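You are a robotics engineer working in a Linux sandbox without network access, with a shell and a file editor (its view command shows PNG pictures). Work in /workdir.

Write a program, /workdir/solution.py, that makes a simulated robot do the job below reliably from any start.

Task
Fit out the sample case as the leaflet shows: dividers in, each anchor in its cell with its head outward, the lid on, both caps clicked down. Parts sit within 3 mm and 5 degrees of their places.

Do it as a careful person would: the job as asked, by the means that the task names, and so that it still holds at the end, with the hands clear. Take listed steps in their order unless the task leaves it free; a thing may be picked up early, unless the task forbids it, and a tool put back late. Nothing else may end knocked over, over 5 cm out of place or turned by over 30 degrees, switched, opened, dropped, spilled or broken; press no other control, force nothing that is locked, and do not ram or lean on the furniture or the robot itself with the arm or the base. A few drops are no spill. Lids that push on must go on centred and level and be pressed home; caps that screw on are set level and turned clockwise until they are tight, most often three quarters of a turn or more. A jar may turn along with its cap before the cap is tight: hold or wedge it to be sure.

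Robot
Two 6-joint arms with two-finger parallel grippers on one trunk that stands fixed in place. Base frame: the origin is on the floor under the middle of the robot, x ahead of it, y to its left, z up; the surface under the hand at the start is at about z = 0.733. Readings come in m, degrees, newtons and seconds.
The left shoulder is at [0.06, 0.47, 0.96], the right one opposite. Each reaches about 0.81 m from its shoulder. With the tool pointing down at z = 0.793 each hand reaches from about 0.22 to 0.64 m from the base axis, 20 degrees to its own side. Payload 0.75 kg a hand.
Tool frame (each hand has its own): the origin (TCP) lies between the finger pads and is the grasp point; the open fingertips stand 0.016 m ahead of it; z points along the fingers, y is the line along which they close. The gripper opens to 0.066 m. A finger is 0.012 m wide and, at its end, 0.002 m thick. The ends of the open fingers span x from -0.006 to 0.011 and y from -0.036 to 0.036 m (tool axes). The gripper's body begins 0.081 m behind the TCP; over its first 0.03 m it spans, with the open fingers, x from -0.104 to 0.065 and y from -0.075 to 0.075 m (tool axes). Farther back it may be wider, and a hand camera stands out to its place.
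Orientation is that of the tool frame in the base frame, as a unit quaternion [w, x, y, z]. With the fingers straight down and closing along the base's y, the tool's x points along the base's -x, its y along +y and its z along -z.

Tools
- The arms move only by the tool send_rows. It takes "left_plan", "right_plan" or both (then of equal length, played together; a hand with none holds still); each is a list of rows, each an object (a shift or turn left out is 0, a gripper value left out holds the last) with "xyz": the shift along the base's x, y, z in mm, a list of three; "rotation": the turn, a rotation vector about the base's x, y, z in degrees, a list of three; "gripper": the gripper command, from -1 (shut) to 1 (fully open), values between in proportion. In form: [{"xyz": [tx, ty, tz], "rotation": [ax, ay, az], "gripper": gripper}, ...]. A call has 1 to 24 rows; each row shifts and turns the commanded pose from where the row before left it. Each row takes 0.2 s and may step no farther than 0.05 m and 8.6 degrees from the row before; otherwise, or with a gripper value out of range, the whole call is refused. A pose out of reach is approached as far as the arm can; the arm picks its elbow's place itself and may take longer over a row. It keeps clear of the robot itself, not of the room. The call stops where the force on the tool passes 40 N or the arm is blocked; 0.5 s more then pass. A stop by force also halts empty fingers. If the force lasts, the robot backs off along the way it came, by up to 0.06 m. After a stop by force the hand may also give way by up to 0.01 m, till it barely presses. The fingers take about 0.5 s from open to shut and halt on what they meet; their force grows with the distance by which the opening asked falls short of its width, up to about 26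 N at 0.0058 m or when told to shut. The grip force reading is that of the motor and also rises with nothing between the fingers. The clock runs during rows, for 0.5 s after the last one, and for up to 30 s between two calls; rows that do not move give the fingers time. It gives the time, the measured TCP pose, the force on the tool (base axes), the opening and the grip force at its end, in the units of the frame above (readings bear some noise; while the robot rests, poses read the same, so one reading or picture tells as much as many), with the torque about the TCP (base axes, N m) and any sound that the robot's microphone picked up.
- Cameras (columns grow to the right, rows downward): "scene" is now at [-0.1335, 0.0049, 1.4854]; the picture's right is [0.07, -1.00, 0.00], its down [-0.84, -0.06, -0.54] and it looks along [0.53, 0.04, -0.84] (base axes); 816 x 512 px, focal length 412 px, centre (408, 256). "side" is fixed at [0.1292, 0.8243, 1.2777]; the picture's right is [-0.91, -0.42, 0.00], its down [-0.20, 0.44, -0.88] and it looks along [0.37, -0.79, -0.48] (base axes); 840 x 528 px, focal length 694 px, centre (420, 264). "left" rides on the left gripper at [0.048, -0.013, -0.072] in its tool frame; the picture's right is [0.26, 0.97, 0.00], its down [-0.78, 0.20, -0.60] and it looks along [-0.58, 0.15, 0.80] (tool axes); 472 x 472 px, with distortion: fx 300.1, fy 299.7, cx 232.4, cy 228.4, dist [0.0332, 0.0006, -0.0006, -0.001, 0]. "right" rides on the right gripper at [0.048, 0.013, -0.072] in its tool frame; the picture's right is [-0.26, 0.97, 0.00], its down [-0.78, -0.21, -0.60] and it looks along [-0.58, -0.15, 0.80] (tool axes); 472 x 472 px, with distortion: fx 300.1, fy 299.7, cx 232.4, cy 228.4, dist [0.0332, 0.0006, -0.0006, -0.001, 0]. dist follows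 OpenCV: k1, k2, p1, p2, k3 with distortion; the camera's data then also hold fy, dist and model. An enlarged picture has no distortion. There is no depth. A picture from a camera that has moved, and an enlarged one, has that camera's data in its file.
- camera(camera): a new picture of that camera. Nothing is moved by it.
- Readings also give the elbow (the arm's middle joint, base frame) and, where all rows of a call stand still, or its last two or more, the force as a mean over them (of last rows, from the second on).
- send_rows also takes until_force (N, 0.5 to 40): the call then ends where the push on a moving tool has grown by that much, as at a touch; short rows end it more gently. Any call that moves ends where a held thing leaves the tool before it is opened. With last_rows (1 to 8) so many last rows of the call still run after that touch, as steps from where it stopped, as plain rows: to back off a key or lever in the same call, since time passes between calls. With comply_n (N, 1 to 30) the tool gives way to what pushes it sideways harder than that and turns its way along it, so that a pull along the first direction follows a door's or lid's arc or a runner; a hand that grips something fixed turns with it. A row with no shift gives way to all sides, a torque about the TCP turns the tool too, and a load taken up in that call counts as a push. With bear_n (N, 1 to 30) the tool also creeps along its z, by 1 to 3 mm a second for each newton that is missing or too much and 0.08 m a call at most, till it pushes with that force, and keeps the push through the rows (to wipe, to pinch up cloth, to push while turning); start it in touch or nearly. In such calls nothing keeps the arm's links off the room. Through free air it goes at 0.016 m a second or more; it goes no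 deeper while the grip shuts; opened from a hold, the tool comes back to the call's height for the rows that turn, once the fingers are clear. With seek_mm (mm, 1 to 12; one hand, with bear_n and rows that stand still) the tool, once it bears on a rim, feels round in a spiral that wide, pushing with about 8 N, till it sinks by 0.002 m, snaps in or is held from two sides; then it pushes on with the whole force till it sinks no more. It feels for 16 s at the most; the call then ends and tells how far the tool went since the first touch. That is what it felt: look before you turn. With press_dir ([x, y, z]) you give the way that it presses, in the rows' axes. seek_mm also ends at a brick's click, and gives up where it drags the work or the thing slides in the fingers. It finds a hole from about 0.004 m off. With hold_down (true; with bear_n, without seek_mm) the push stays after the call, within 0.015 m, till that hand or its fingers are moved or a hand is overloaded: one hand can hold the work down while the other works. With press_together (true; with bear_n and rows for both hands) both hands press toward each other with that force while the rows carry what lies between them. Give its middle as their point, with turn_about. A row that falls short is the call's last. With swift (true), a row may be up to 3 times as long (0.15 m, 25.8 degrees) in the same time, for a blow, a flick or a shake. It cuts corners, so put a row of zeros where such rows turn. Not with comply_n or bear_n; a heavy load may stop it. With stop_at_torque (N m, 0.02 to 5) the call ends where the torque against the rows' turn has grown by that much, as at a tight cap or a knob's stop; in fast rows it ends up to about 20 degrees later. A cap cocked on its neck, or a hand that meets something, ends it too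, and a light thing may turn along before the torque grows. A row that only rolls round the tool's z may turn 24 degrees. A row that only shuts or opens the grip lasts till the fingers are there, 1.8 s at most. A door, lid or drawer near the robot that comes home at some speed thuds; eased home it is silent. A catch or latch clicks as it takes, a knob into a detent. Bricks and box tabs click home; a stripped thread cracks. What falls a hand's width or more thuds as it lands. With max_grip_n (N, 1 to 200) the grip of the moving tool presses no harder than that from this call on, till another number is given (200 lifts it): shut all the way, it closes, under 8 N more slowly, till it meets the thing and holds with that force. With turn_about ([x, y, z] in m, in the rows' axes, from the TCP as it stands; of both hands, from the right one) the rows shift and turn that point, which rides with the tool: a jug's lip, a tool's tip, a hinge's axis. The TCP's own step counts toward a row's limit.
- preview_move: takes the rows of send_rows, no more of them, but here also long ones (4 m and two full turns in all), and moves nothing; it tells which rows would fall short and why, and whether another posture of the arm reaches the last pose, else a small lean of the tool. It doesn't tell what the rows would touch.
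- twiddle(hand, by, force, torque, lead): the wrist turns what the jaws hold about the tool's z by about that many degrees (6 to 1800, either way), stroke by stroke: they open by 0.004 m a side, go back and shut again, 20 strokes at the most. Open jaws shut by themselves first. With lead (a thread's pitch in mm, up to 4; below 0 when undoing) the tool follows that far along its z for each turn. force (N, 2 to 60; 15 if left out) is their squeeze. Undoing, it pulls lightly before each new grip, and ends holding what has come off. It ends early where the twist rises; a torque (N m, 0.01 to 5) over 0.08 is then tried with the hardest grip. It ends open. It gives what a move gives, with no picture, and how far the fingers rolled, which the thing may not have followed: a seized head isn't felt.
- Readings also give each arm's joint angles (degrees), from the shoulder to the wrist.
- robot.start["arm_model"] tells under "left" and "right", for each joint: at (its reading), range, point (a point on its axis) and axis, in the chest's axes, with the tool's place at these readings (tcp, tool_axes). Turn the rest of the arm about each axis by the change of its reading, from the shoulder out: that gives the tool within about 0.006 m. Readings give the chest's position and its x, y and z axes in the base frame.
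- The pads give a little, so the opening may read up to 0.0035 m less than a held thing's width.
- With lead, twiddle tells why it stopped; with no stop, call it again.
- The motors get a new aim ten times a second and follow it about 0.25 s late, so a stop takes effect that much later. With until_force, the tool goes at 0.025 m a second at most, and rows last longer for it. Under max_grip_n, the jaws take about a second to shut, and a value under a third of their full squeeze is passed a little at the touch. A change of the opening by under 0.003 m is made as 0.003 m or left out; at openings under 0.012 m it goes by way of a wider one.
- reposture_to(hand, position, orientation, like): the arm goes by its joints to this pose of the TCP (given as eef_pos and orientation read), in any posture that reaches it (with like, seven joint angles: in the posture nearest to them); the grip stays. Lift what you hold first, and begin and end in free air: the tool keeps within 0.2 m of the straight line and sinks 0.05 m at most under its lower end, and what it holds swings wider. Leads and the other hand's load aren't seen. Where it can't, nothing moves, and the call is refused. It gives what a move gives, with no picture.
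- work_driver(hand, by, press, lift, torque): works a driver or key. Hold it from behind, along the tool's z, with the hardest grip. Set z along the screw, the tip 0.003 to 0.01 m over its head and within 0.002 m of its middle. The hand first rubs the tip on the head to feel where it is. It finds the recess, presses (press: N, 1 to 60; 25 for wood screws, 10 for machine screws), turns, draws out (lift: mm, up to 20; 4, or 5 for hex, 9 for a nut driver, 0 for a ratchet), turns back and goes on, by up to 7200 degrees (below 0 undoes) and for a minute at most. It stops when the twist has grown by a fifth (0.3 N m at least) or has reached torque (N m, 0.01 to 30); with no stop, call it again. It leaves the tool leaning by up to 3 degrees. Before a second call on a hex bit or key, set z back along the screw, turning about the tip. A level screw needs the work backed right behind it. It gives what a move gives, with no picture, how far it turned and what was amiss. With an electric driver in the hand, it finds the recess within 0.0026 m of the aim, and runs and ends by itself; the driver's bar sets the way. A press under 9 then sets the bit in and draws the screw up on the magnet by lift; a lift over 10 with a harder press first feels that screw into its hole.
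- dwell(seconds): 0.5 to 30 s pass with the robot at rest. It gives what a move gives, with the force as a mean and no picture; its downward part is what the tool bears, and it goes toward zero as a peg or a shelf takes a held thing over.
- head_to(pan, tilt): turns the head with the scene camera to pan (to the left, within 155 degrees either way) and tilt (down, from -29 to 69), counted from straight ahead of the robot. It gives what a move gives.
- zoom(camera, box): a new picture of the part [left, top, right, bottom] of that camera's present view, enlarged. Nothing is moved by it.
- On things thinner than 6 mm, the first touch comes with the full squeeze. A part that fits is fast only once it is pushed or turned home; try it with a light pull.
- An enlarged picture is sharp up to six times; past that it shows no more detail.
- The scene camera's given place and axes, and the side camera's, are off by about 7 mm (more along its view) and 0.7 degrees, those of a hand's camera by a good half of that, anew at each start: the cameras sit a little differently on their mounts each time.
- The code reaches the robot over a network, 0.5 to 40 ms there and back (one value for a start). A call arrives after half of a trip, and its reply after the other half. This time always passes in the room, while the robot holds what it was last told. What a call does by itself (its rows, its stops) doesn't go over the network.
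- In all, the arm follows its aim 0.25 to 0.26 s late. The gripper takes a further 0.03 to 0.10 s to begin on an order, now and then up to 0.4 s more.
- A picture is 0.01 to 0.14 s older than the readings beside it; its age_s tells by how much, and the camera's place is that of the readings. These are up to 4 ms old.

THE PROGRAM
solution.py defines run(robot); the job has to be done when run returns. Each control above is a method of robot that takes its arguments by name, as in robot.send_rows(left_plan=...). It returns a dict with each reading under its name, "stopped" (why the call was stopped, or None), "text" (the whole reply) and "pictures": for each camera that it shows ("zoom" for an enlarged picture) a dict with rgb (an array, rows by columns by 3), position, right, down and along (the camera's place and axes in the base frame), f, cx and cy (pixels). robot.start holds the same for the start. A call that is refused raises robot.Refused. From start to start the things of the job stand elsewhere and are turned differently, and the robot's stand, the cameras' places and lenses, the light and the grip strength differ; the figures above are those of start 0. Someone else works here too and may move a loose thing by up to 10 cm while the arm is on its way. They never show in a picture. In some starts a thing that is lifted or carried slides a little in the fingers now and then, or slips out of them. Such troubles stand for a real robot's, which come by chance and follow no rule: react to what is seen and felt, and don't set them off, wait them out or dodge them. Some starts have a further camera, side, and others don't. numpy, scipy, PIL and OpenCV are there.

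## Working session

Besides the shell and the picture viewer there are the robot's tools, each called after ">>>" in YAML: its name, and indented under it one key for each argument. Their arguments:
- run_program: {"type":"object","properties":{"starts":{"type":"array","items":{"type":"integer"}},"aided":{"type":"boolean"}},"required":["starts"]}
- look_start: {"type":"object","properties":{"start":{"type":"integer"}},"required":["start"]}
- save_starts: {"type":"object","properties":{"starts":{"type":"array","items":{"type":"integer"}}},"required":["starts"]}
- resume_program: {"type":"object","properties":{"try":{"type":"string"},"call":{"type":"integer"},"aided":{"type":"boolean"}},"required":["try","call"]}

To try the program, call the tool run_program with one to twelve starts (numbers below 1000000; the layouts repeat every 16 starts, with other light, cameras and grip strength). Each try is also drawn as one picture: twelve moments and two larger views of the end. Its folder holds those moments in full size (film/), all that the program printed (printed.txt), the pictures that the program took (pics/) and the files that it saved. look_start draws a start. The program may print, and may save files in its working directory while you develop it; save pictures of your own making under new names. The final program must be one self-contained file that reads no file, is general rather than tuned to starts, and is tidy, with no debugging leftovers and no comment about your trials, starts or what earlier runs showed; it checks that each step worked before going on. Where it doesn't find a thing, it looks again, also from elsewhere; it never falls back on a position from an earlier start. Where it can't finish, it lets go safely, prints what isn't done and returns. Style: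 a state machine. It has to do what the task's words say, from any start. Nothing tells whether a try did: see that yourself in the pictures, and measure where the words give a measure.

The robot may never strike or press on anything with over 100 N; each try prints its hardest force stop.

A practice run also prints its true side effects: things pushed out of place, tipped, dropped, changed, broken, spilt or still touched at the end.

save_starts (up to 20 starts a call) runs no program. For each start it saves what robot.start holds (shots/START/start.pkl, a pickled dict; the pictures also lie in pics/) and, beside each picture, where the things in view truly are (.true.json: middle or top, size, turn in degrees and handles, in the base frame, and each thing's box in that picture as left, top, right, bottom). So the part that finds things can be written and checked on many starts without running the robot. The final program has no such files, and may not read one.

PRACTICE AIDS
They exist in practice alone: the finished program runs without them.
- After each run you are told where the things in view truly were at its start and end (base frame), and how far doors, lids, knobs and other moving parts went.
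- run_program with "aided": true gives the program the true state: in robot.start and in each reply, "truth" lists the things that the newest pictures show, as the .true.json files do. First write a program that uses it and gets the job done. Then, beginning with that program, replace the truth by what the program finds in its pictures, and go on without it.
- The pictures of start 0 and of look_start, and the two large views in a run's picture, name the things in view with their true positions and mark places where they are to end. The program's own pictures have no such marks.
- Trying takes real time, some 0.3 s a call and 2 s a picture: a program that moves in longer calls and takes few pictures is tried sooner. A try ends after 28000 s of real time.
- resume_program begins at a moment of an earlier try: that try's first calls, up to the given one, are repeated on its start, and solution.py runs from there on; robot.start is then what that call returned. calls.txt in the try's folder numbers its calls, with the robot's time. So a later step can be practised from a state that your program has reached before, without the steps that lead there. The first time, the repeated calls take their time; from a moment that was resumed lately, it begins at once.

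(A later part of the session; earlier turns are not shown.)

```bash
cd /workdir && ls && wc -l src/*.py dev.py tmp/common.py tmp/m2.py && cat build.sh
```

```text
build.sh
core.py
data.py
dev.py
ed.py
explib.py
kin.py
mock.py
mont.py
moves.py
pics
plot.py
replay.py
runs
shots
solution.py
src
start0
stills.py
tmp
viz.py
  135 src/10_head.py
  210 src/20_models.py
  282 src/30_vision.py
   98 src/40_overview.py
  129 src/50_chain.py
  215 src/60_arm.py
  144 src/70_parts.py
  196 src/80_bench.py
  180 src/85_plans.py
  126 src/88_work.py
   74 dev.py
   41 tmp/common.py
   25 tmp/m2.py
 1855 total
#!/bin/bash
cd /workdir; cat src/[0-9]*.py > core.py
if [ "$1" = dev ]; then shift; cat core.py dev.py "$@" > solution.py; elif [ "$1" = final ]; then cp core.py solution.py; fi
```

```bash
cd /workdir && cat src/10_head.py src/20_models.py src/30_vision.py
```

```text
"""Fits out the anchor sample case: dividers, anchors, lid and caps.

Every part has a small solid model. Its outline is fitted to the camera pictures, which gives the poses of
the parts and of the hands in one table-level frame. The soft arms are steered by those poses.
Lengths are in mm; angles are in radians unless a name or docstring says degrees.
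"""
import collections
import contextlib
import copy
import itertools

import cv2
import numpy as np
from scipy.linalg import block_diag
from scipy.optimize import linear_sum_assignment
from scipy.spatial import ConvexHull
from scipy.spatial.transform import Rotation

# ---------------------------------------------------------------------------------------------- poses

DEG = np.pi / 180
UP = np.array([0.0, 0.0, 1.0])


def pose_of(position=(0, 0, 0), axes=None):
    pose = np.eye(4)
    pose[:3, 3] = position
    if axes is not None:
        pose[:3, :3] = axes
    return pose


def shift(x=0.0, y=0.0, z=0.0):
    return pose_of((x, y, z))


def rotation(vector):
    return cv2.Rodrigues(np.array(vector, float))[0]


def turn(x=0.0, y=0.0, z=0.0):
    return pose_of(axes=rotation((x, y, z)))


def rotvec(axes):
    return Rotation.from_matrix(axes[:3, :3]).as_rotvec()


def inverse(pose):
    return pose_of(-pose[:3, :3].T @ pose[:3, 3], pose[:3, :3].T)


def apply(pose, points):
    return np.asarray(points, float) @ pose[:3, :3].T + pose[:3, 3]


def difference(goal, pose):
    """The shift and the turn, both in the outer axes, that take pose to goal."""
    return np.r_[goal[:3, 3] - pose[:3, 3], rotvec(goal[:3, :3] @ pose[:3, :3].T)]


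def moved(pose, step):
    """The counterpart of difference: moved(pose, difference(goal, pose)) is goal."""
    return pose_of(pose[:3, 3] + step[:3], rotation(step[3:]) @ pose[:3, :3])


def raised(pose, height):
    return shift(z=height) @ pose


def bearing(vector):
    return np.arctan2(vector[1], vector[0])


def yaw_of(pose):
    return bearing(pose[:2, 0])


def flat(pose):
    """The pose, let down level onto the table."""
    return shift(*pose[:2, 3]) @ turn(z=yaw_of(pose))


def wrap(angle):
    return (angle + np.pi) % (2 * np.pi) - np.pi


def norm(vector):
    return float(np.linalg.norm(vector))


def unit(vector):
    return np.asarray(vector, float) / max(norm(vector), 1e-12)


def first(entry):
    return entry[0]


def spread(x=0.0, y=0.0, z=0.0, rx=0.0, ry=0.0, rz=0.0):
    """Standard deviations or tolerances of a pose, given in mm and degrees."""
    return np.array([x, y, z, rx * DEG, ry * DEG, rz * DEG])


class Frame:
    """A pose that is counted from a parent frame, or from the table if it has none."""

    def __init__(self, pose=None, parent=None):
        self.pose = np.eye(4) if pose is None else pose
        self.parent = parent

    def world(self):
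        return self.pose if self.parent is None else self.parent.world() @ self.pose

    def place(self, world, parent=None):
        self.parent = parent
        self.pose = world if parent is None else inverse(parent.world()) @ world

    @contextlib.contextmanager
    def imagined_at(self, world):
        pose, parent = self.pose, self.parent
        self.place(world)
        yield
        self.pose, self.parent = pose, parent

    def level_axes(self):
        """Takes a small shift and turn from the frame's own axes to level ones with the same yaw."""
        world = self.world()
        axes = (turn(z=-yaw_of(world)) @ world)[:3, :3]
        return block_diag(axes, axes)

    def lineage(self):
        return [self] + ([] if self.parent is None else self.parent.lineage())


# --------------------------------------------------------------------------------------------- models

TABLE, WOOD, FELT, RED, WHITE, BLACK, GOLD, SILVER, BRASS, RACK, PAPER, UNKNOWN = range(12)

CASE_X, CASE_Y, WALL = 117.5, 96.5, 8.0
FLOOR, RIM = 6.0, 36.0
PIN_X, PIN_TOP = 126.5, 49.7
CROSS_HALF, LONG_HALF, DIVIDER_HEIGHT = 91.0, 112.0, 29.0
GROOVES = (-54.0, -18.0, 18.0, 54.0)
RACK_PITCH, RACK_FLOOR = 26.0, 9.0
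LID_X, LID_Y, LID_FRAME, LID_HEIGHT, LID_PANE = 135.5, 96.5, 8.0, 4.2, 3.5
HANDLE_X, HANDLE_Y, HANDLE_TOP = 5.9, 30.0, 22.7
CAP_RADIUS, CAP_HEIGHT = 10.0, 17.7
SLEEVE_RADIUS, WASHER_RADIUS = 7.0, 12.0
FINGERTIP, FULL_GAP = 16.0, 66.0
USUAL_TABLE_HEIGHT = 733.0

# The leaflet's plan, seen from the labelled side: x to the right, y to the back.
CELL_X = {GOLD: -55.5, SILVER: 55.5}
CELL_Y = {"eye": 72.0, "hook": 36.0, "dome": 0.0, "stud": -36.0, "countersunk": -72.0}
METAL_NAME = {GOLD: "gold", SILVER: "silver"}
WASHER_AT = {"eye": 10.4, "hook": 10.4, "dome": 27.0, "stud": 31.0, "countersunk": 47.0}


class Shape:
    """A union of convex pieces, each given as (colour, corner points)."""

    def __init__(self, pieces):
        points, planes, edges, first_plane, middles = [], [], [], [], []
        for number, (_, corners) in enumerate(pieces):
            hull = ConvexHull(corners)
            _, first, face = np.unique(hull.equations.round(4) + 0.0, axis=0, return_index=True,
                                       return_inverse=True)
            face = face.ravel() + len(planes)
            for here, corner in itertools.product(range(len(face)), range(3)):
                there = hull.neighbors[here, corner]
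                if here < there and face[here] != face[there]:
                    ends = np.delete(hull.simplices[here], corner) + len(points)
                    edges.append([*ends, face[here], face[there], number])
            first_plane.append(len(planes))
            planes.extend(hull.equations[first])
            points.extend(corners)
            middles.append(np.mean(corners, axis=0))
        self.points, self.planes, self.edges = np.array(points, float), np.array(planes), np.array(edges)
        self.first_plane, self.middles = np.array(first_plane), np.array(middles)
        self.colours = np.array([colour for colour, _ in pieces])
        self.pieces = [np.array(corners, float) for _, corners in pieces]
        self.low, self.high = self.points.min(axis=0), self.points.max(axis=0)

    def hit(self, origin, rays):
        """How far along each ray the shape is met (inf if it isn't), and the colour there."""
        depth, colour = np.full(len(rays), np.inf), np.zeros(len(rays), int)
        rays = np.where(np.abs(rays) < 1e-9, 1e-9, rays)
        a, b = (self.low - origin) / rays, (self.high - origin) / rays
        near = np.flatnonzero(np.minimum(a, b).max(axis=1) <= np.maximum(a, b).min(axis=1))
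        if len(near):
            rate = (rays[near] @ self.planes[:, :3].T + 1e-12).astype(np.float32)
            reach = -(self.planes[:, :3] @ origin + self.planes[:, 3]).astype(np.float32) / rate
            enter = np.maximum.reduceat(np.where(rate < 0, reach, -np.inf), self.first_plane, axis=1)
            leave = np.minimum.reduceat(np.where(rate > 0, reach, np.inf), self.first_plane, axis=1)
            enter[(enter > leave) | (enter < 1.0)] = np.inf
            depth[near], colour[near] = enter.min(axis=1), self.colours[enter.argmin(axis=1)]
        return depth, colour

    def distance(self, points, limit):
        """About how near the nearest of the points comes to the shape, if that is under the limit."""
        points = points[np.all((points > self.low - limit) & (points < self.high + limit), axis=1)]
        heights = points @ self.planes[:, :3].T + self.planes[:, 3]
        return np.maximum.reduceat(heights, self.first_plane, axis=1).min(initial=limit)

    def wireframe(self, spacing):
        """Points along the edges."""
        return np.vstack([np.linspace(a, b, int(norm(b - a) / spacing) + 2) for a, b in self.points[self.edges[:, :2]]])


class Body(Frame):
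    """A thing with a shape."""

    def __init__(self, name, shape, pose=None, parent=None):
        super().__init__(pose, parent)
        self.name, self.shape = name, shape


def box(xs, ys, zs):
    return np.array(list(itertools.product(xs, ys, zs)), float)


def lathe(profile, axis, sides=20):
    """A solid of revolution about x (axis 0) or z (axis 2), from (height, radius) pairs."""
    angles = np.arange(sides) * 2 * np.pi / sides
    grow = 2 / (1 + np.cos(np.pi / sides)) if sides > 6 else 1.0
    rings = [[h, grow * r * np.cos(a), grow * r * np.sin(a)] for h, r in profile for a in angles]
    return np.roll(rings, axis, axis=1)


def plate(outline):
    return np.array([[x, y, z] for x, z in outline for y in (-1.5, 1.5)], float)


def case_shape():
    inner_x, inner_y, heights = CASE_X - WALL, CASE_Y - WALL, (FLOOR, RIM)
    pieces = [(WOOD, box((-CASE_X, CASE_X), (-CASE_Y, CASE_Y), (0, FLOOR - 0.1))),
              (FELT, box((-inner_x - 3, inner_x + 3), (-inner_y - 3, inner_y + 3), (1, FLOOR)))]
    stops = (-inner_y - 5,) + GROOVES + (inner_y + 5,)
    for s in (-1, 1):
        pieces += [(WOOD, box((-CASE_X, CASE_X), (s * (inner_y + 3), s * CASE_Y), heights)),
                   (WOOD, box((s * (inner_x + 3), s * CASE_X), (-CASE_Y, CASE_Y), heights)),
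                   (WOOD, box((s * CASE_X, s * (PIN_X + 9)), (-12, 12), (0, RIM))),
                   (BRASS, lathe([(RIM, 4), (PIN_TOP - 1.5, 4), (PIN_TOP, 2.5)], 2) + [s * PIN_X, 0, 0])]
        pieces += [(WOOD, box((t * 1.9, t * inner_x), (s * inner_y, s * (inner_y + 3)), heights))
                   for t in (-1, 1)]
        pieces += [(WOOD, box((s * inner_x, s * (inner_x + 3)), (a + 1.9, b - 1.9), heights))
                   for a, b in zip(stops, stops[1:])]
    return Shape(pieces)


def divider_shape(colour, half, slots, slots_up):
    """A divider along x, with the middle of its lower edge at the origin."""
    top, middle = DIVIDER_HEIGHT, DIVIDER_HEIGHT / 2
    outlines = [[(-half, middle), (-half, 1.5), (1.5 - half, 0), (half - 1.5, 0), (half, 1.5), (half, middle)]]
    stops = (-half - 1.9,) + slots + (half + 1.9,)
    for a, b in zip(stops, stops[1:]):
        a, b = a + 1.9, b - 1.9
        outlines.append([(a, middle), (a, top - 2.5), (a + 1.5, top), (b - 1.5, top), (b, top - 2.5), (b, middle)])
    return Shape([(colour, plate([(x, z if slots_up else top - z) for x, z in outline])) for outline in outlines])


def rack_shape():
    """The rack's slots run along x; the cross divider's slot lies at its -y end."""
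    pieces = [(RACK, box((-75, 75), (-64, 64), (0, RACK_FLOOR)))]
    stops = [-66] + [RACK_PITCH * i for i in range(-2, 3)] + [66]
    for x, (a, b) in itertools.product((-60, 60), zip(stops, stops[1:])):
        pieces.append((RACK, box((x - 10, x + 10), (a + 2, b - 2), (RACK_FLOOR, RACK_FLOOR + 9))))
    return Shape(pieces)


def lid_shape():
    pieces = [(BLACK, box((-HANDLE_X, HANDLE_X), (-HANDLE_Y, HANDLE_Y), (LID_PANE, HANDLE_TOP)))]
    for s in (-1, 1):
        pieces.append((RED, box((-LID_X, LID_X), (s * (LID_Y - LID_FRAME), s * LID_Y), (0, LID_HEIGHT))))
        pieces += [(RED, box((s * (LID_X - LID_FRAME), s * LID_X), (t * 14, t * LID_Y), (0, LID_HEIGHT)))
                   for t in (-1, 1)]
    return Shape(pieces)


def cap_shape():
    return Shape([(BLACK, lathe([(0, CAP_RADIUS), (CAP_HEIGHT - 2.5, CAP_RADIUS), (CAP_HEIGHT, 7)], 2, 32))])


def anchor_shape(metal, head):
    """An anchor along x, with its middle at the origin and its head toward +x."""
    at, tail = WASHER_AT[head], -49.5 if head in ("eye", "hook") else -49.0
    solids = [lathe([(tail, SLEEVE_RADIUS), (tail + 12, 5.5)], 0),
              lathe([(tail + 12, SLEEVE_RADIUS), (at, SLEEVE_RADIUS)], 0)]
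    if head == "countersunk":
        solids.append(lathe([(at - 6, SLEEVE_RADIUS), (at, WASHER_RADIUS), (at + 2, WASHER_RADIUS)], 0))
    else:
        solids += [lathe([(at, WASHER_RADIUS), (at + 2.2, WASHER_RADIUS)], 0),
                   lathe([(at + 2.2, 9.0), (at + 10, 9.0)], 0, 12)]
    if head == "stud":
        solids.append(lathe([(41, 4.7), (47.5, 4.7), (49, 3.5)], 0, 12))
    elif head == "dome":
        solids.append(lathe([(37, 8), (41, 8), (44, 7.4), (46.6, 5.7), (48.4, 3.1), (49, 0.8)], 0, 12))
    elif head != "countersunk":
        solids.append(lathe([(20, 3.5), (25, 3.5)], 0, 8))
        section = lathe([(0, 3.3)], 0, 10) + [0, -10.5, 0]
        angles = np.linspace(-60, 170, 11) if head == "hook" else np.linspace(0, 360, 16)
        rings = [apply(shift(x=34.7) @ turn(z=(a + 90) * DEG), section) for a in angles]
        solids += [np.vstack(pair) for pair in zip(rings, rings[1:])]
    return Shape([(metal, solid) for solid in solids])


def lying_anchor(head):
    """The pose of an anchor that rests on its tail and its washer, over the spot under its middle."""
    slope = (WASHER_RADIUS - SLEEVE_RADIUS) / (WASHER_AT[head] + 49)
    return shift(z=SLEEVE_RADIUS + 49 * slope) @ turn(y=-np.arctan(slope))


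def finger_shape(side, colour, margin=0.0):
    """A finger in the tool's axes, with the inner edge of its tip at y = 0."""
    sections = [(-margin, 0.5, 10.4, 0.0, 2.0), (52, -18.3, 20.8, 5.2, 24.6)]
    if margin:
        sections += [(62, -31, 26, 6.0, 31), (80, -31, 26, 7.5, 31)]
    return Shape([(colour, np.vstack([box((x0 - margin, x1 + margin), (side * (y0 - margin), side * (y1 + margin)),
                                          [FINGERTIP - h]) for h, x0, x1, y0, y1 in sections]))])


def palm_shape():
    return Shape([(UNKNOWN, box((-22, 22), (-78, 78), (-95, -66))),
                  (UNKNOWN, box((-38, 38), (-30, 30), (-225, -90))),
                  (UNKNOWN, box((-118, -30), (-24, 24), (-132, -86))),
                  (UNKNOWN, box((22, 66), (-24, 24), (-115, -69)))])


def forearm_shape():
    """From the wrist, at the origin, along x to the elbow."""
    return Shape([(UNKNOWN, box((-30, 320), (-40, 40), (-35, 35)))])


def platform_shape():
    """The plate on which the arms stand, in the base frame."""
    return Shape([(UNKNOWN, box((-60, 178), (-640, 640), (790, 833)))])


def leaflet_shape():
    """The board leans toward +x. Only its lower part is seen against the table."""
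    return Shape([(colour, apply(turn(y=32 * DEG), box((0, 4), (-212, 212), heights)))
                  for colour, heights in ((PAPER, (0, 110)), (UNKNOWN, (110, 304)))])


# --------------------------------------------------------------------------------------------- vision

# Per colour, counted from the table's green: mean log(red / green), log(blue / green) and log(brightness),
# their standard deviations, and the correlation of the first two.
PALETTE = np.array([
    [0.00, 0.00, -0.10, 0.032, 0.042, 0.35, -0.45],
    [0.46, -0.29, -0.42, 0.065, 0.080, 0.40, -0.3],
    [0.04, 0.29, -0.70, 0.045, 0.060, 0.35, -0.6],
    [1.00, -0.08, -0.55, 0.200, 0.070, 0.40, -0.2],
    [0.15, 0.025, -0.05, 0.040, 0.040, 0.45, -0.4],
    [0.12, 0.10, -1.05, 0.045, 0.055, 0.30, -0.3],
    [0.27, -0.14, 0.00, 0.070, 0.070, 0.40, -0.5],
    [0.085, 0.12, 0.15, 0.045, 0.045, 0.38, 0.1],
    [0.45, -0.93, -0.45, 0.140, 0.250, 0.45, -0.7],
    [0.335, -0.215, -0.75, 0.045, 0.055, 0.35, -0.4],
    [0.11, 0.07, 0.35, 0.045, 0.050, 0.35, -0.3],
])
# In the case's narrow cells there is deep shade, and the metals mirror the wood.
CELL_PALETTE = PALETTE.copy()
CELL_PALETTE[[FELT, WHITE, GOLD, SILVER]] = [
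    [0.14, 0.16, -1.80, 0.070, 0.080, 0.45, -0.6],
    [0.19, 0.03, -0.60, 0.050, 0.040, 0.30, -0.4],
    [0.62, -0.55, -0.45, 0.090, 0.120, 0.35, -0.7],
    [0.30, -0.10, -0.20, 0.110, 0.120, 0.35, -0.85],
]
EDGE_MARGIN = 3  # pixels from an edge at which the colours of its sides are read
MIRROR_DEPTH = 6  # pixels along its outline in which silver may mirror the table


def tints(rgb):
    """log(red / green), log(blue / green) and log(brightness)."""
    logs = np.log(rgb + 8.0)
    return np.stack([logs[..., 0] - logs[..., 1], logs[..., 2] - logs[..., 1],
                     np.log(rgb.mean(axis=-1) + 8.0)], axis=-1)


def unlikeness(tint, colour, palette=PALETTE):
    """The squared distance of tints from a colour of the palette, in standard deviations."""
    model = palette[colour].astype(np.float32)
    z, rho = (tint - model[..., :3]) / model[..., 3:6], model[..., 6]
    return (z[..., 0] ** 2 - 2 * rho * z[..., 0] * z[..., 1] + z[..., 1] ** 2) / (1 - rho ** 2) + z[..., 2] ** 2


class Camera(Frame):
    """A camera's frame (x right, y down, z ahead) and the tint in which it sees the table."""

    def __init__(self, name, picture, pose, parent=None):
        super().__init__(pose, parent)
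        self.name, self.f = name, picture["f"]
        self.centre = np.array([picture["cx"], picture["cy"]])
        self.size = np.array(picture["rgb"].shape[1::-1])
        self.table_tint = None

    def box_around(self, points):
        """The part of the camera's full view that holds the points, or None if they are out of view."""
        local = apply(inverse(self.world()), points)
        pixels = local[:, :2] / np.maximum(local[:, 2:], 10) * self.f + self.centre
        low, high = np.maximum(pixels.min(axis=0), 0), np.minimum(pixels.max(axis=0), self.size)
        if np.any(high <= low):
            return None
        half = self.size * np.max(np.r_[(high - low) / self.size, 1 / 6]) / 2
        middle = np.clip((low + high) / 2, half, self.size - half)
        return [int(round(v)) for v in np.r_[middle - half, middle + half]]


def given_pose(picture):
    """The camera's pose in the base frame, as the robot tells it."""
    axes = np.column_stack([picture["right"], picture["down"], picture["along"]])
    return pose_of(np.array(picture["position"]) * 1000, Rotation.from_matrix(axes).as_matrix())


class View:
    """A picture without distortion, and the camera that took it."""

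    def __init__(self, camera, picture):
        self.camera, self.f = camera, picture["f"]
        self.centre = np.array([picture["cx"], picture["cy"]]) - 0.5
        self.rgb = cv2.GaussianBlur(np.asarray(picture["rgb"], np.float32), (0, 0), 0.7)
        self.size = np.array(self.rgb.shape[1::-1])
        self.table_tint = camera.table_tint = self.find_table_tint(camera.table_tint)

    def find_table_tint(self, guess):
        """The commonest green of the picture, or the green that is nearest to the guess."""
        tint = tints(cv2.resize(self.rgb, None, fx=0.125, fy=0.125, interpolation=cv2.INTER_AREA)).reshape(-1, 3)
        tint = tint[(np.abs(tint[:, 0] + tint[:, 1] + 0.21) < 0.09) & (tint[:, 0] < 0.03) & (tint[:, 2] > np.log(45))]
        if guess is None:
            guesses = np.vstack([[-0.1, -0.1, np.log(120)], tint[::8]])
            guess = guesses[np.argmax((np.linalg.norm(guesses[:, None, :2] - tint[:, :2], axis=2) < 0.02).sum(axis=1))]
        for radius in (0.05, 0.03):
            near = np.linalg.norm(tint[:, :2] - guess[:2], axis=1) < radius
            if near.sum() > 60:
                guess = np.median(tint[near], axis=0)
        return guess

    def tints(self, rgb):
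        return tints(rgb) - self.table_tint.astype(np.float32)

    def pixels(self, local):
        return local[..., :2] / np.maximum(local[..., 2:], 1e-3) * self.f + self.centre

    def project(self, points):
        return self.pixels(apply(inverse(self.camera.world()), points))

    def rays(self, pixels):
        return np.column_stack([(pixels - self.centre) / self.f, np.ones(len(pixels))])

    def contains(self, pixels, margin=0):
        return np.all((pixels >= margin) & (pixels <= self.size - 1 - margin), axis=-1)

    def sample(self, pixels):
        pixels = pixels.astype(np.float32)
        return cv2.remap(self.rgb, pixels[..., 0], pixels[..., 1], cv2.INTER_LINEAR, borderMode=cv2.BORDER_REPLICATE)

    def cast(self, pixels, bodies):
        """The depth and the colour that the models predict at the pixels."""
        rays, eye = self.rays(pixels), self.camera.world()
        depth, colour = np.full(len(rays), np.inf), np.full(len(rays), TABLE)
        for body in bodies:
            local = inverse(body.world()) @ eye
            its_depth, its_colour = body.shape.hit(local[:3, 3], rays @ local[:3, :3].T)
            nearer = its_depth < depth
            depth[nearer], colour[nearer] = its_depth[nearer], its_colour[nearer]
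        return depth, colour

    def silhouette(self, body, count):
        """Points spread along the silhouettes of a body's pieces (camera frame), and their outward normals."""
        shape, local = body.shape, inverse(self.camera.world()) @ body.world()
        facing = shape.planes @ inverse(local)[:, 3] > 0
        edges = shape.edges[facing[shape.edges[:, 2]] != facing[shape.edges[:, 3]]]
        a, b = apply(local, shape.points[edges[:, 0]]), apply(local, shape.points[edges[:, 1]])
        across = np.cross(a, b)
        across *= -np.sign(np.sum(across * apply(local, shape.middles[edges[:, 4]]), axis=1))[:, None]
        low, high = (5 - self.centre) / self.f, (self.size - 6 - self.centre) / self.f
        walls = np.array([[1, 0, -low[0]], [0, 1, -low[1]], [-1, 0, high[0]], [0, -1, high[1]]])
        at_a, rate = a @ walls.T, (b - a) @ walls.T + 1e-12
        begin = np.maximum(np.where(rate > 0, -at_a / rate, 0).max(axis=1), 0)
        end = np.minimum(np.where(rate < 0, -at_a / rate, 1).min(axis=1), 1)
        seen = end > begin
        a, b, across = (a + (b - a) * begin[:, None])[seen], (a + (b - a) * end[:, None])[seen], across[seen]
        lengths = np.linalg.norm(self.pixels(b) - self.pixels(a), axis=1)
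        spacing, ends = max(3.0, lengths.sum() / count), np.cumsum(lengths)
        marks = np.arange(spacing / 2, lengths.sum() - 1e-6, spacing)
        edge = np.searchsorted(ends, marks)
        share = ((ends[edge] - marks) / lengths[edge])[:, None]
        weight_a, weight_b = share / a[edge, 2:], (1 - share) / b[edge, 2:]
        normals = across[edge, :2] / (np.linalg.norm(across[edge, :2], axis=1, keepdims=True) + 1e-12)
        return (a[edge] * weight_a + b[edge] * weight_b) / (weight_a + weight_b), normals


class Outline:
    """The places where a view should show a body's edge, and the matching edges that it shows near them."""

    def __init__(self, view, body, bodies, reach):
        self.view, self.body, self.reach = view, body, int(np.ceil(reach))
        local, normals = view.silhouette(body, 1600 if len(body.shape.pieces) > 20 else 450)
        pixels = view.pixels(local)
        probes = [pixels + normals * offset for offset in (-EDGE_MARGIN, 0.4, EDGE_MARGIN + 1)]
        depth, colour = (v.reshape(3, -1) for v in view.cast(np.vstack(probes), bodies))
        keep = ((depth[1] > local[:, 2] * (1 - 2 / view.f) - 0.5) & (colour[1] == colour[2])
                & (colour[0] != colour[2]) & np.isin(colour[0], body.shape.colours) & np.all(colour != UNKNOWN, axis=0))
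        self.points = apply(inverse(body.world()) @ view.camera.world(), local[keep])
        self.pixels, self.normals = pixels[keep], normals[keep]
        self.inside, self.outside = colour[0, keep], colour[2, keep]
        self.count = int(keep.sum())
        self.offsets, self.quality = self.find_edges() if self.count else (None, None)
        self.misfit = np.full(self.count, np.inf)

    def find_edges(self):
        """Along each normal, the offsets of the three likeliest edges, and how likely they are."""
        margin, depth = EDGE_MARGIN, MIRROR_DEPTH if SILVER in self.body.shape.colours else 0
        steps = np.arange(-self.reach - margin - depth, self.reach + margin + 1)
        line = self.pixels[:, None] + steps[None, :, None] * self.normals[:, None]
        along = (self.normals[:, ::-1] * [1, -1])[:, None]
        rgb = np.mean([self.view.sample(line + along * k) for k in (-1.5, 0, 1.5)], axis=0)
        tint = self.view.tints(rgb)
        as_inside, as_outside = (np.minimum(unlikeness(tint, colour), unlikeness(tint, colour, CELL_PALETTE) + 2)
                                 for colour in (self.inside[:, None], self.outside[:, None]))
        inward = 1 / (1 + ((as_inside + 3) / (as_outside + 3)) ** 2)
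        within, without = inward / (1 + (as_inside / 30) ** 2), (1 - inward) / (1 + (as_outside / 30) ** 2)
        match = (np.max([within[:, k:k + 2 * self.reach + 1] for k in range(depth + 1)], axis=0)
                 * without[:, depth + 2 * margin:])
        change = rgb[:, depth + 2:] - rgb[:, depth:-2]
        change = np.linalg.norm(change - 0.7 * change.mean(axis=2, keepdims=True), axis=2)
        before, here, after = (change[:, margin - 1 + k:change.shape[1] - margin + 1 + k] for k in (-1, 0, 1))
        score = match * ((here >= before) & (here > after)) * here / (here + 6)
        best = np.argsort(-score, axis=1)[:, :3]
        fraction = (after - before) / (2 * np.maximum(2 * here - before - after, 1e-6))
        return best - self.reach + np.take_along_axis(fraction, best, 1), np.take_along_axis(score, best, 1)

    def common_shift(self):
        """The offsets along the normals under the one shift in the picture that suits the most edges."""
        width = max(1.5, self.reach / 7)
        steps = np.arange(-7, 8) * self.reach / 7
        shifts = np.array([s for s in itertools.product(steps, steps) if norm(s) <= self.reach + 0.1])
        offsets = shifts @ self.normals.T
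        votes = (self.quality / (1 + ((self.offsets - offsets[..., None]) / width) ** 2)).max(axis=2).sum(axis=1)
        return offsets[np.argmax(votes * (1 - 0.15 * np.linalg.norm(shifts, axis=1) / self.reach))]

    def equations(self, frames, width, expected=0.0):
        """The misfits in pixels, their weights, and how they change with small motions of the frames."""
        view, eye = self.view, self.view.camera.world()
        world = apply(self.body.world(), self.points)
        local = apply(inverse(eye), world)
        misfits = self.offsets - np.sum((view.pixels(local) - self.pixels) * self.normals, axis=1)[:, None]
        weights = self.quality * (self.quality > 0.08) / (1 + ((misfits.T - expected).T / width) ** 2) ** 2
        pick = np.arange(self.count), weights.argmax(axis=1)
        self.misfit = np.where(weights[pick] > 0, misfits[pick], np.inf)
        slope = np.column_stack([self.normals, -np.sum(self.normals * local[:, :2], axis=1) / local[:, 2]])
        slope = (slope * view.f / local[:, 2:]) @ eye[:3, :3].T
        rows = np.zeros((self.count, 6 * len(frames)))
        for i, frame in enumerate(frames):
            sign = (frame in self.body.lineage()) - (frame in view.camera.lineage())
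            if sign:
                pose = frame.world()
                rows[:, 6 * i:6 * i + 3] = sign * slope @ pose[:3, :3]
                rows[:, 6 * i + 3:6 * i + 6] = sign * np.cross(world - pose[:3, 3], slope) @ pose[:3, :3]
        return misfits[pick], weights[pick], rows


class Fit:
    """Moves the free frames until the targets' outlines lie on the edges that the views show.

    free gives for each such frame how far it may be off, as standard deviations in its level axes.
    bodies are all that may be in the pictures. reach is how far off an edge is sought, in mm at the target.
    """

    def __init__(self, views, targets, bodies, free, reach):
        self.frames = list(free)
        self.before = [frame.pose for frame in self.frames]
        self.stiffness = block_diag(*[frame.level_axes().T @ np.diag(1 / np.maximum(free[frame], 1e-5) ** 2)
                                      @ frame.level_axes() for frame in self.frames])
        self.information = self.stiffness
        reaches = [reach]
        while reaches[-1] > 1.6:
            reaches.append(reaches[-1] / 3)
        for stage, distance in enumerate(reaches):
            outlines = (Outline(view, body, bodies, self.in_pixels(distance, view, body))
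                        for view in views for body in targets)
            self.outlines = [outline for outline in outlines if outline.count >= 4]
            if stage == 0 and reach > 2:
                self.step(0.3, [outline.common_shift() for outline in self.outlines])
            for width in (0.4, 0.25, 0.15, 0.1):
                self.step(width)

    @staticmethod
    def in_pixels(distance, view, body):
        depth = norm(body.world()[:3, 3] - view.camera.world()[:3, 3])
        return np.clip(distance * view.f / max(depth, 90), 4, 70)

    def step(self, width, expected=None):
        local = [difference(inverse(before) @ frame.pose, np.eye(4)) for frame, before in zip(self.frames, self.before)]
        matrix, vector = self.stiffness.copy(), -self.stiffness @ np.concatenate(local)
        for i, outline in enumerate(self.outlines):
            misfits, weights, rows = outline.equations(self.frames, max(1.2, width * outline.reach),
                                                       0.0 if expected is None else expected[i])
            matrix += rows.T @ (rows * weights[:, None])
            vector += rows.T @ (weights * misfits)
        self.information = matrix
        for frame, change in zip(self.frames, np.linalg.solve(matrix, vector).reshape(-1, 6)):
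            frame.pose = frame.pose @ moved(np.eye(4), change)

    def misfits(self, body=None, camera=None):
        return np.concatenate([np.zeros(0)] + [o.misfit for o in self.outlines
                                               if body in (None, o.body) and camera in (None, o.view.camera)])

    def matches(self, body=None, camera=None):
        """How many points of the outline lie on an edge."""
        return int(np.sum(np.abs(self.misfits(body, camera)) < 1.5))

    def share(self, body=None, camera=None):
        """The share of the outline that lies on an edge."""
        return self.matches(body, camera) / max(len(self.misfits(body, camera)), 10)

    def covariance(self, frame):
        at = 6 * self.frames.index(frame)
        return np.linalg.inv(self.information)[at:at + 6, at:at + 6]

    def undo(self):
        for frame, pose in zip(self.frames, self.before):
            frame.pose = pose
```

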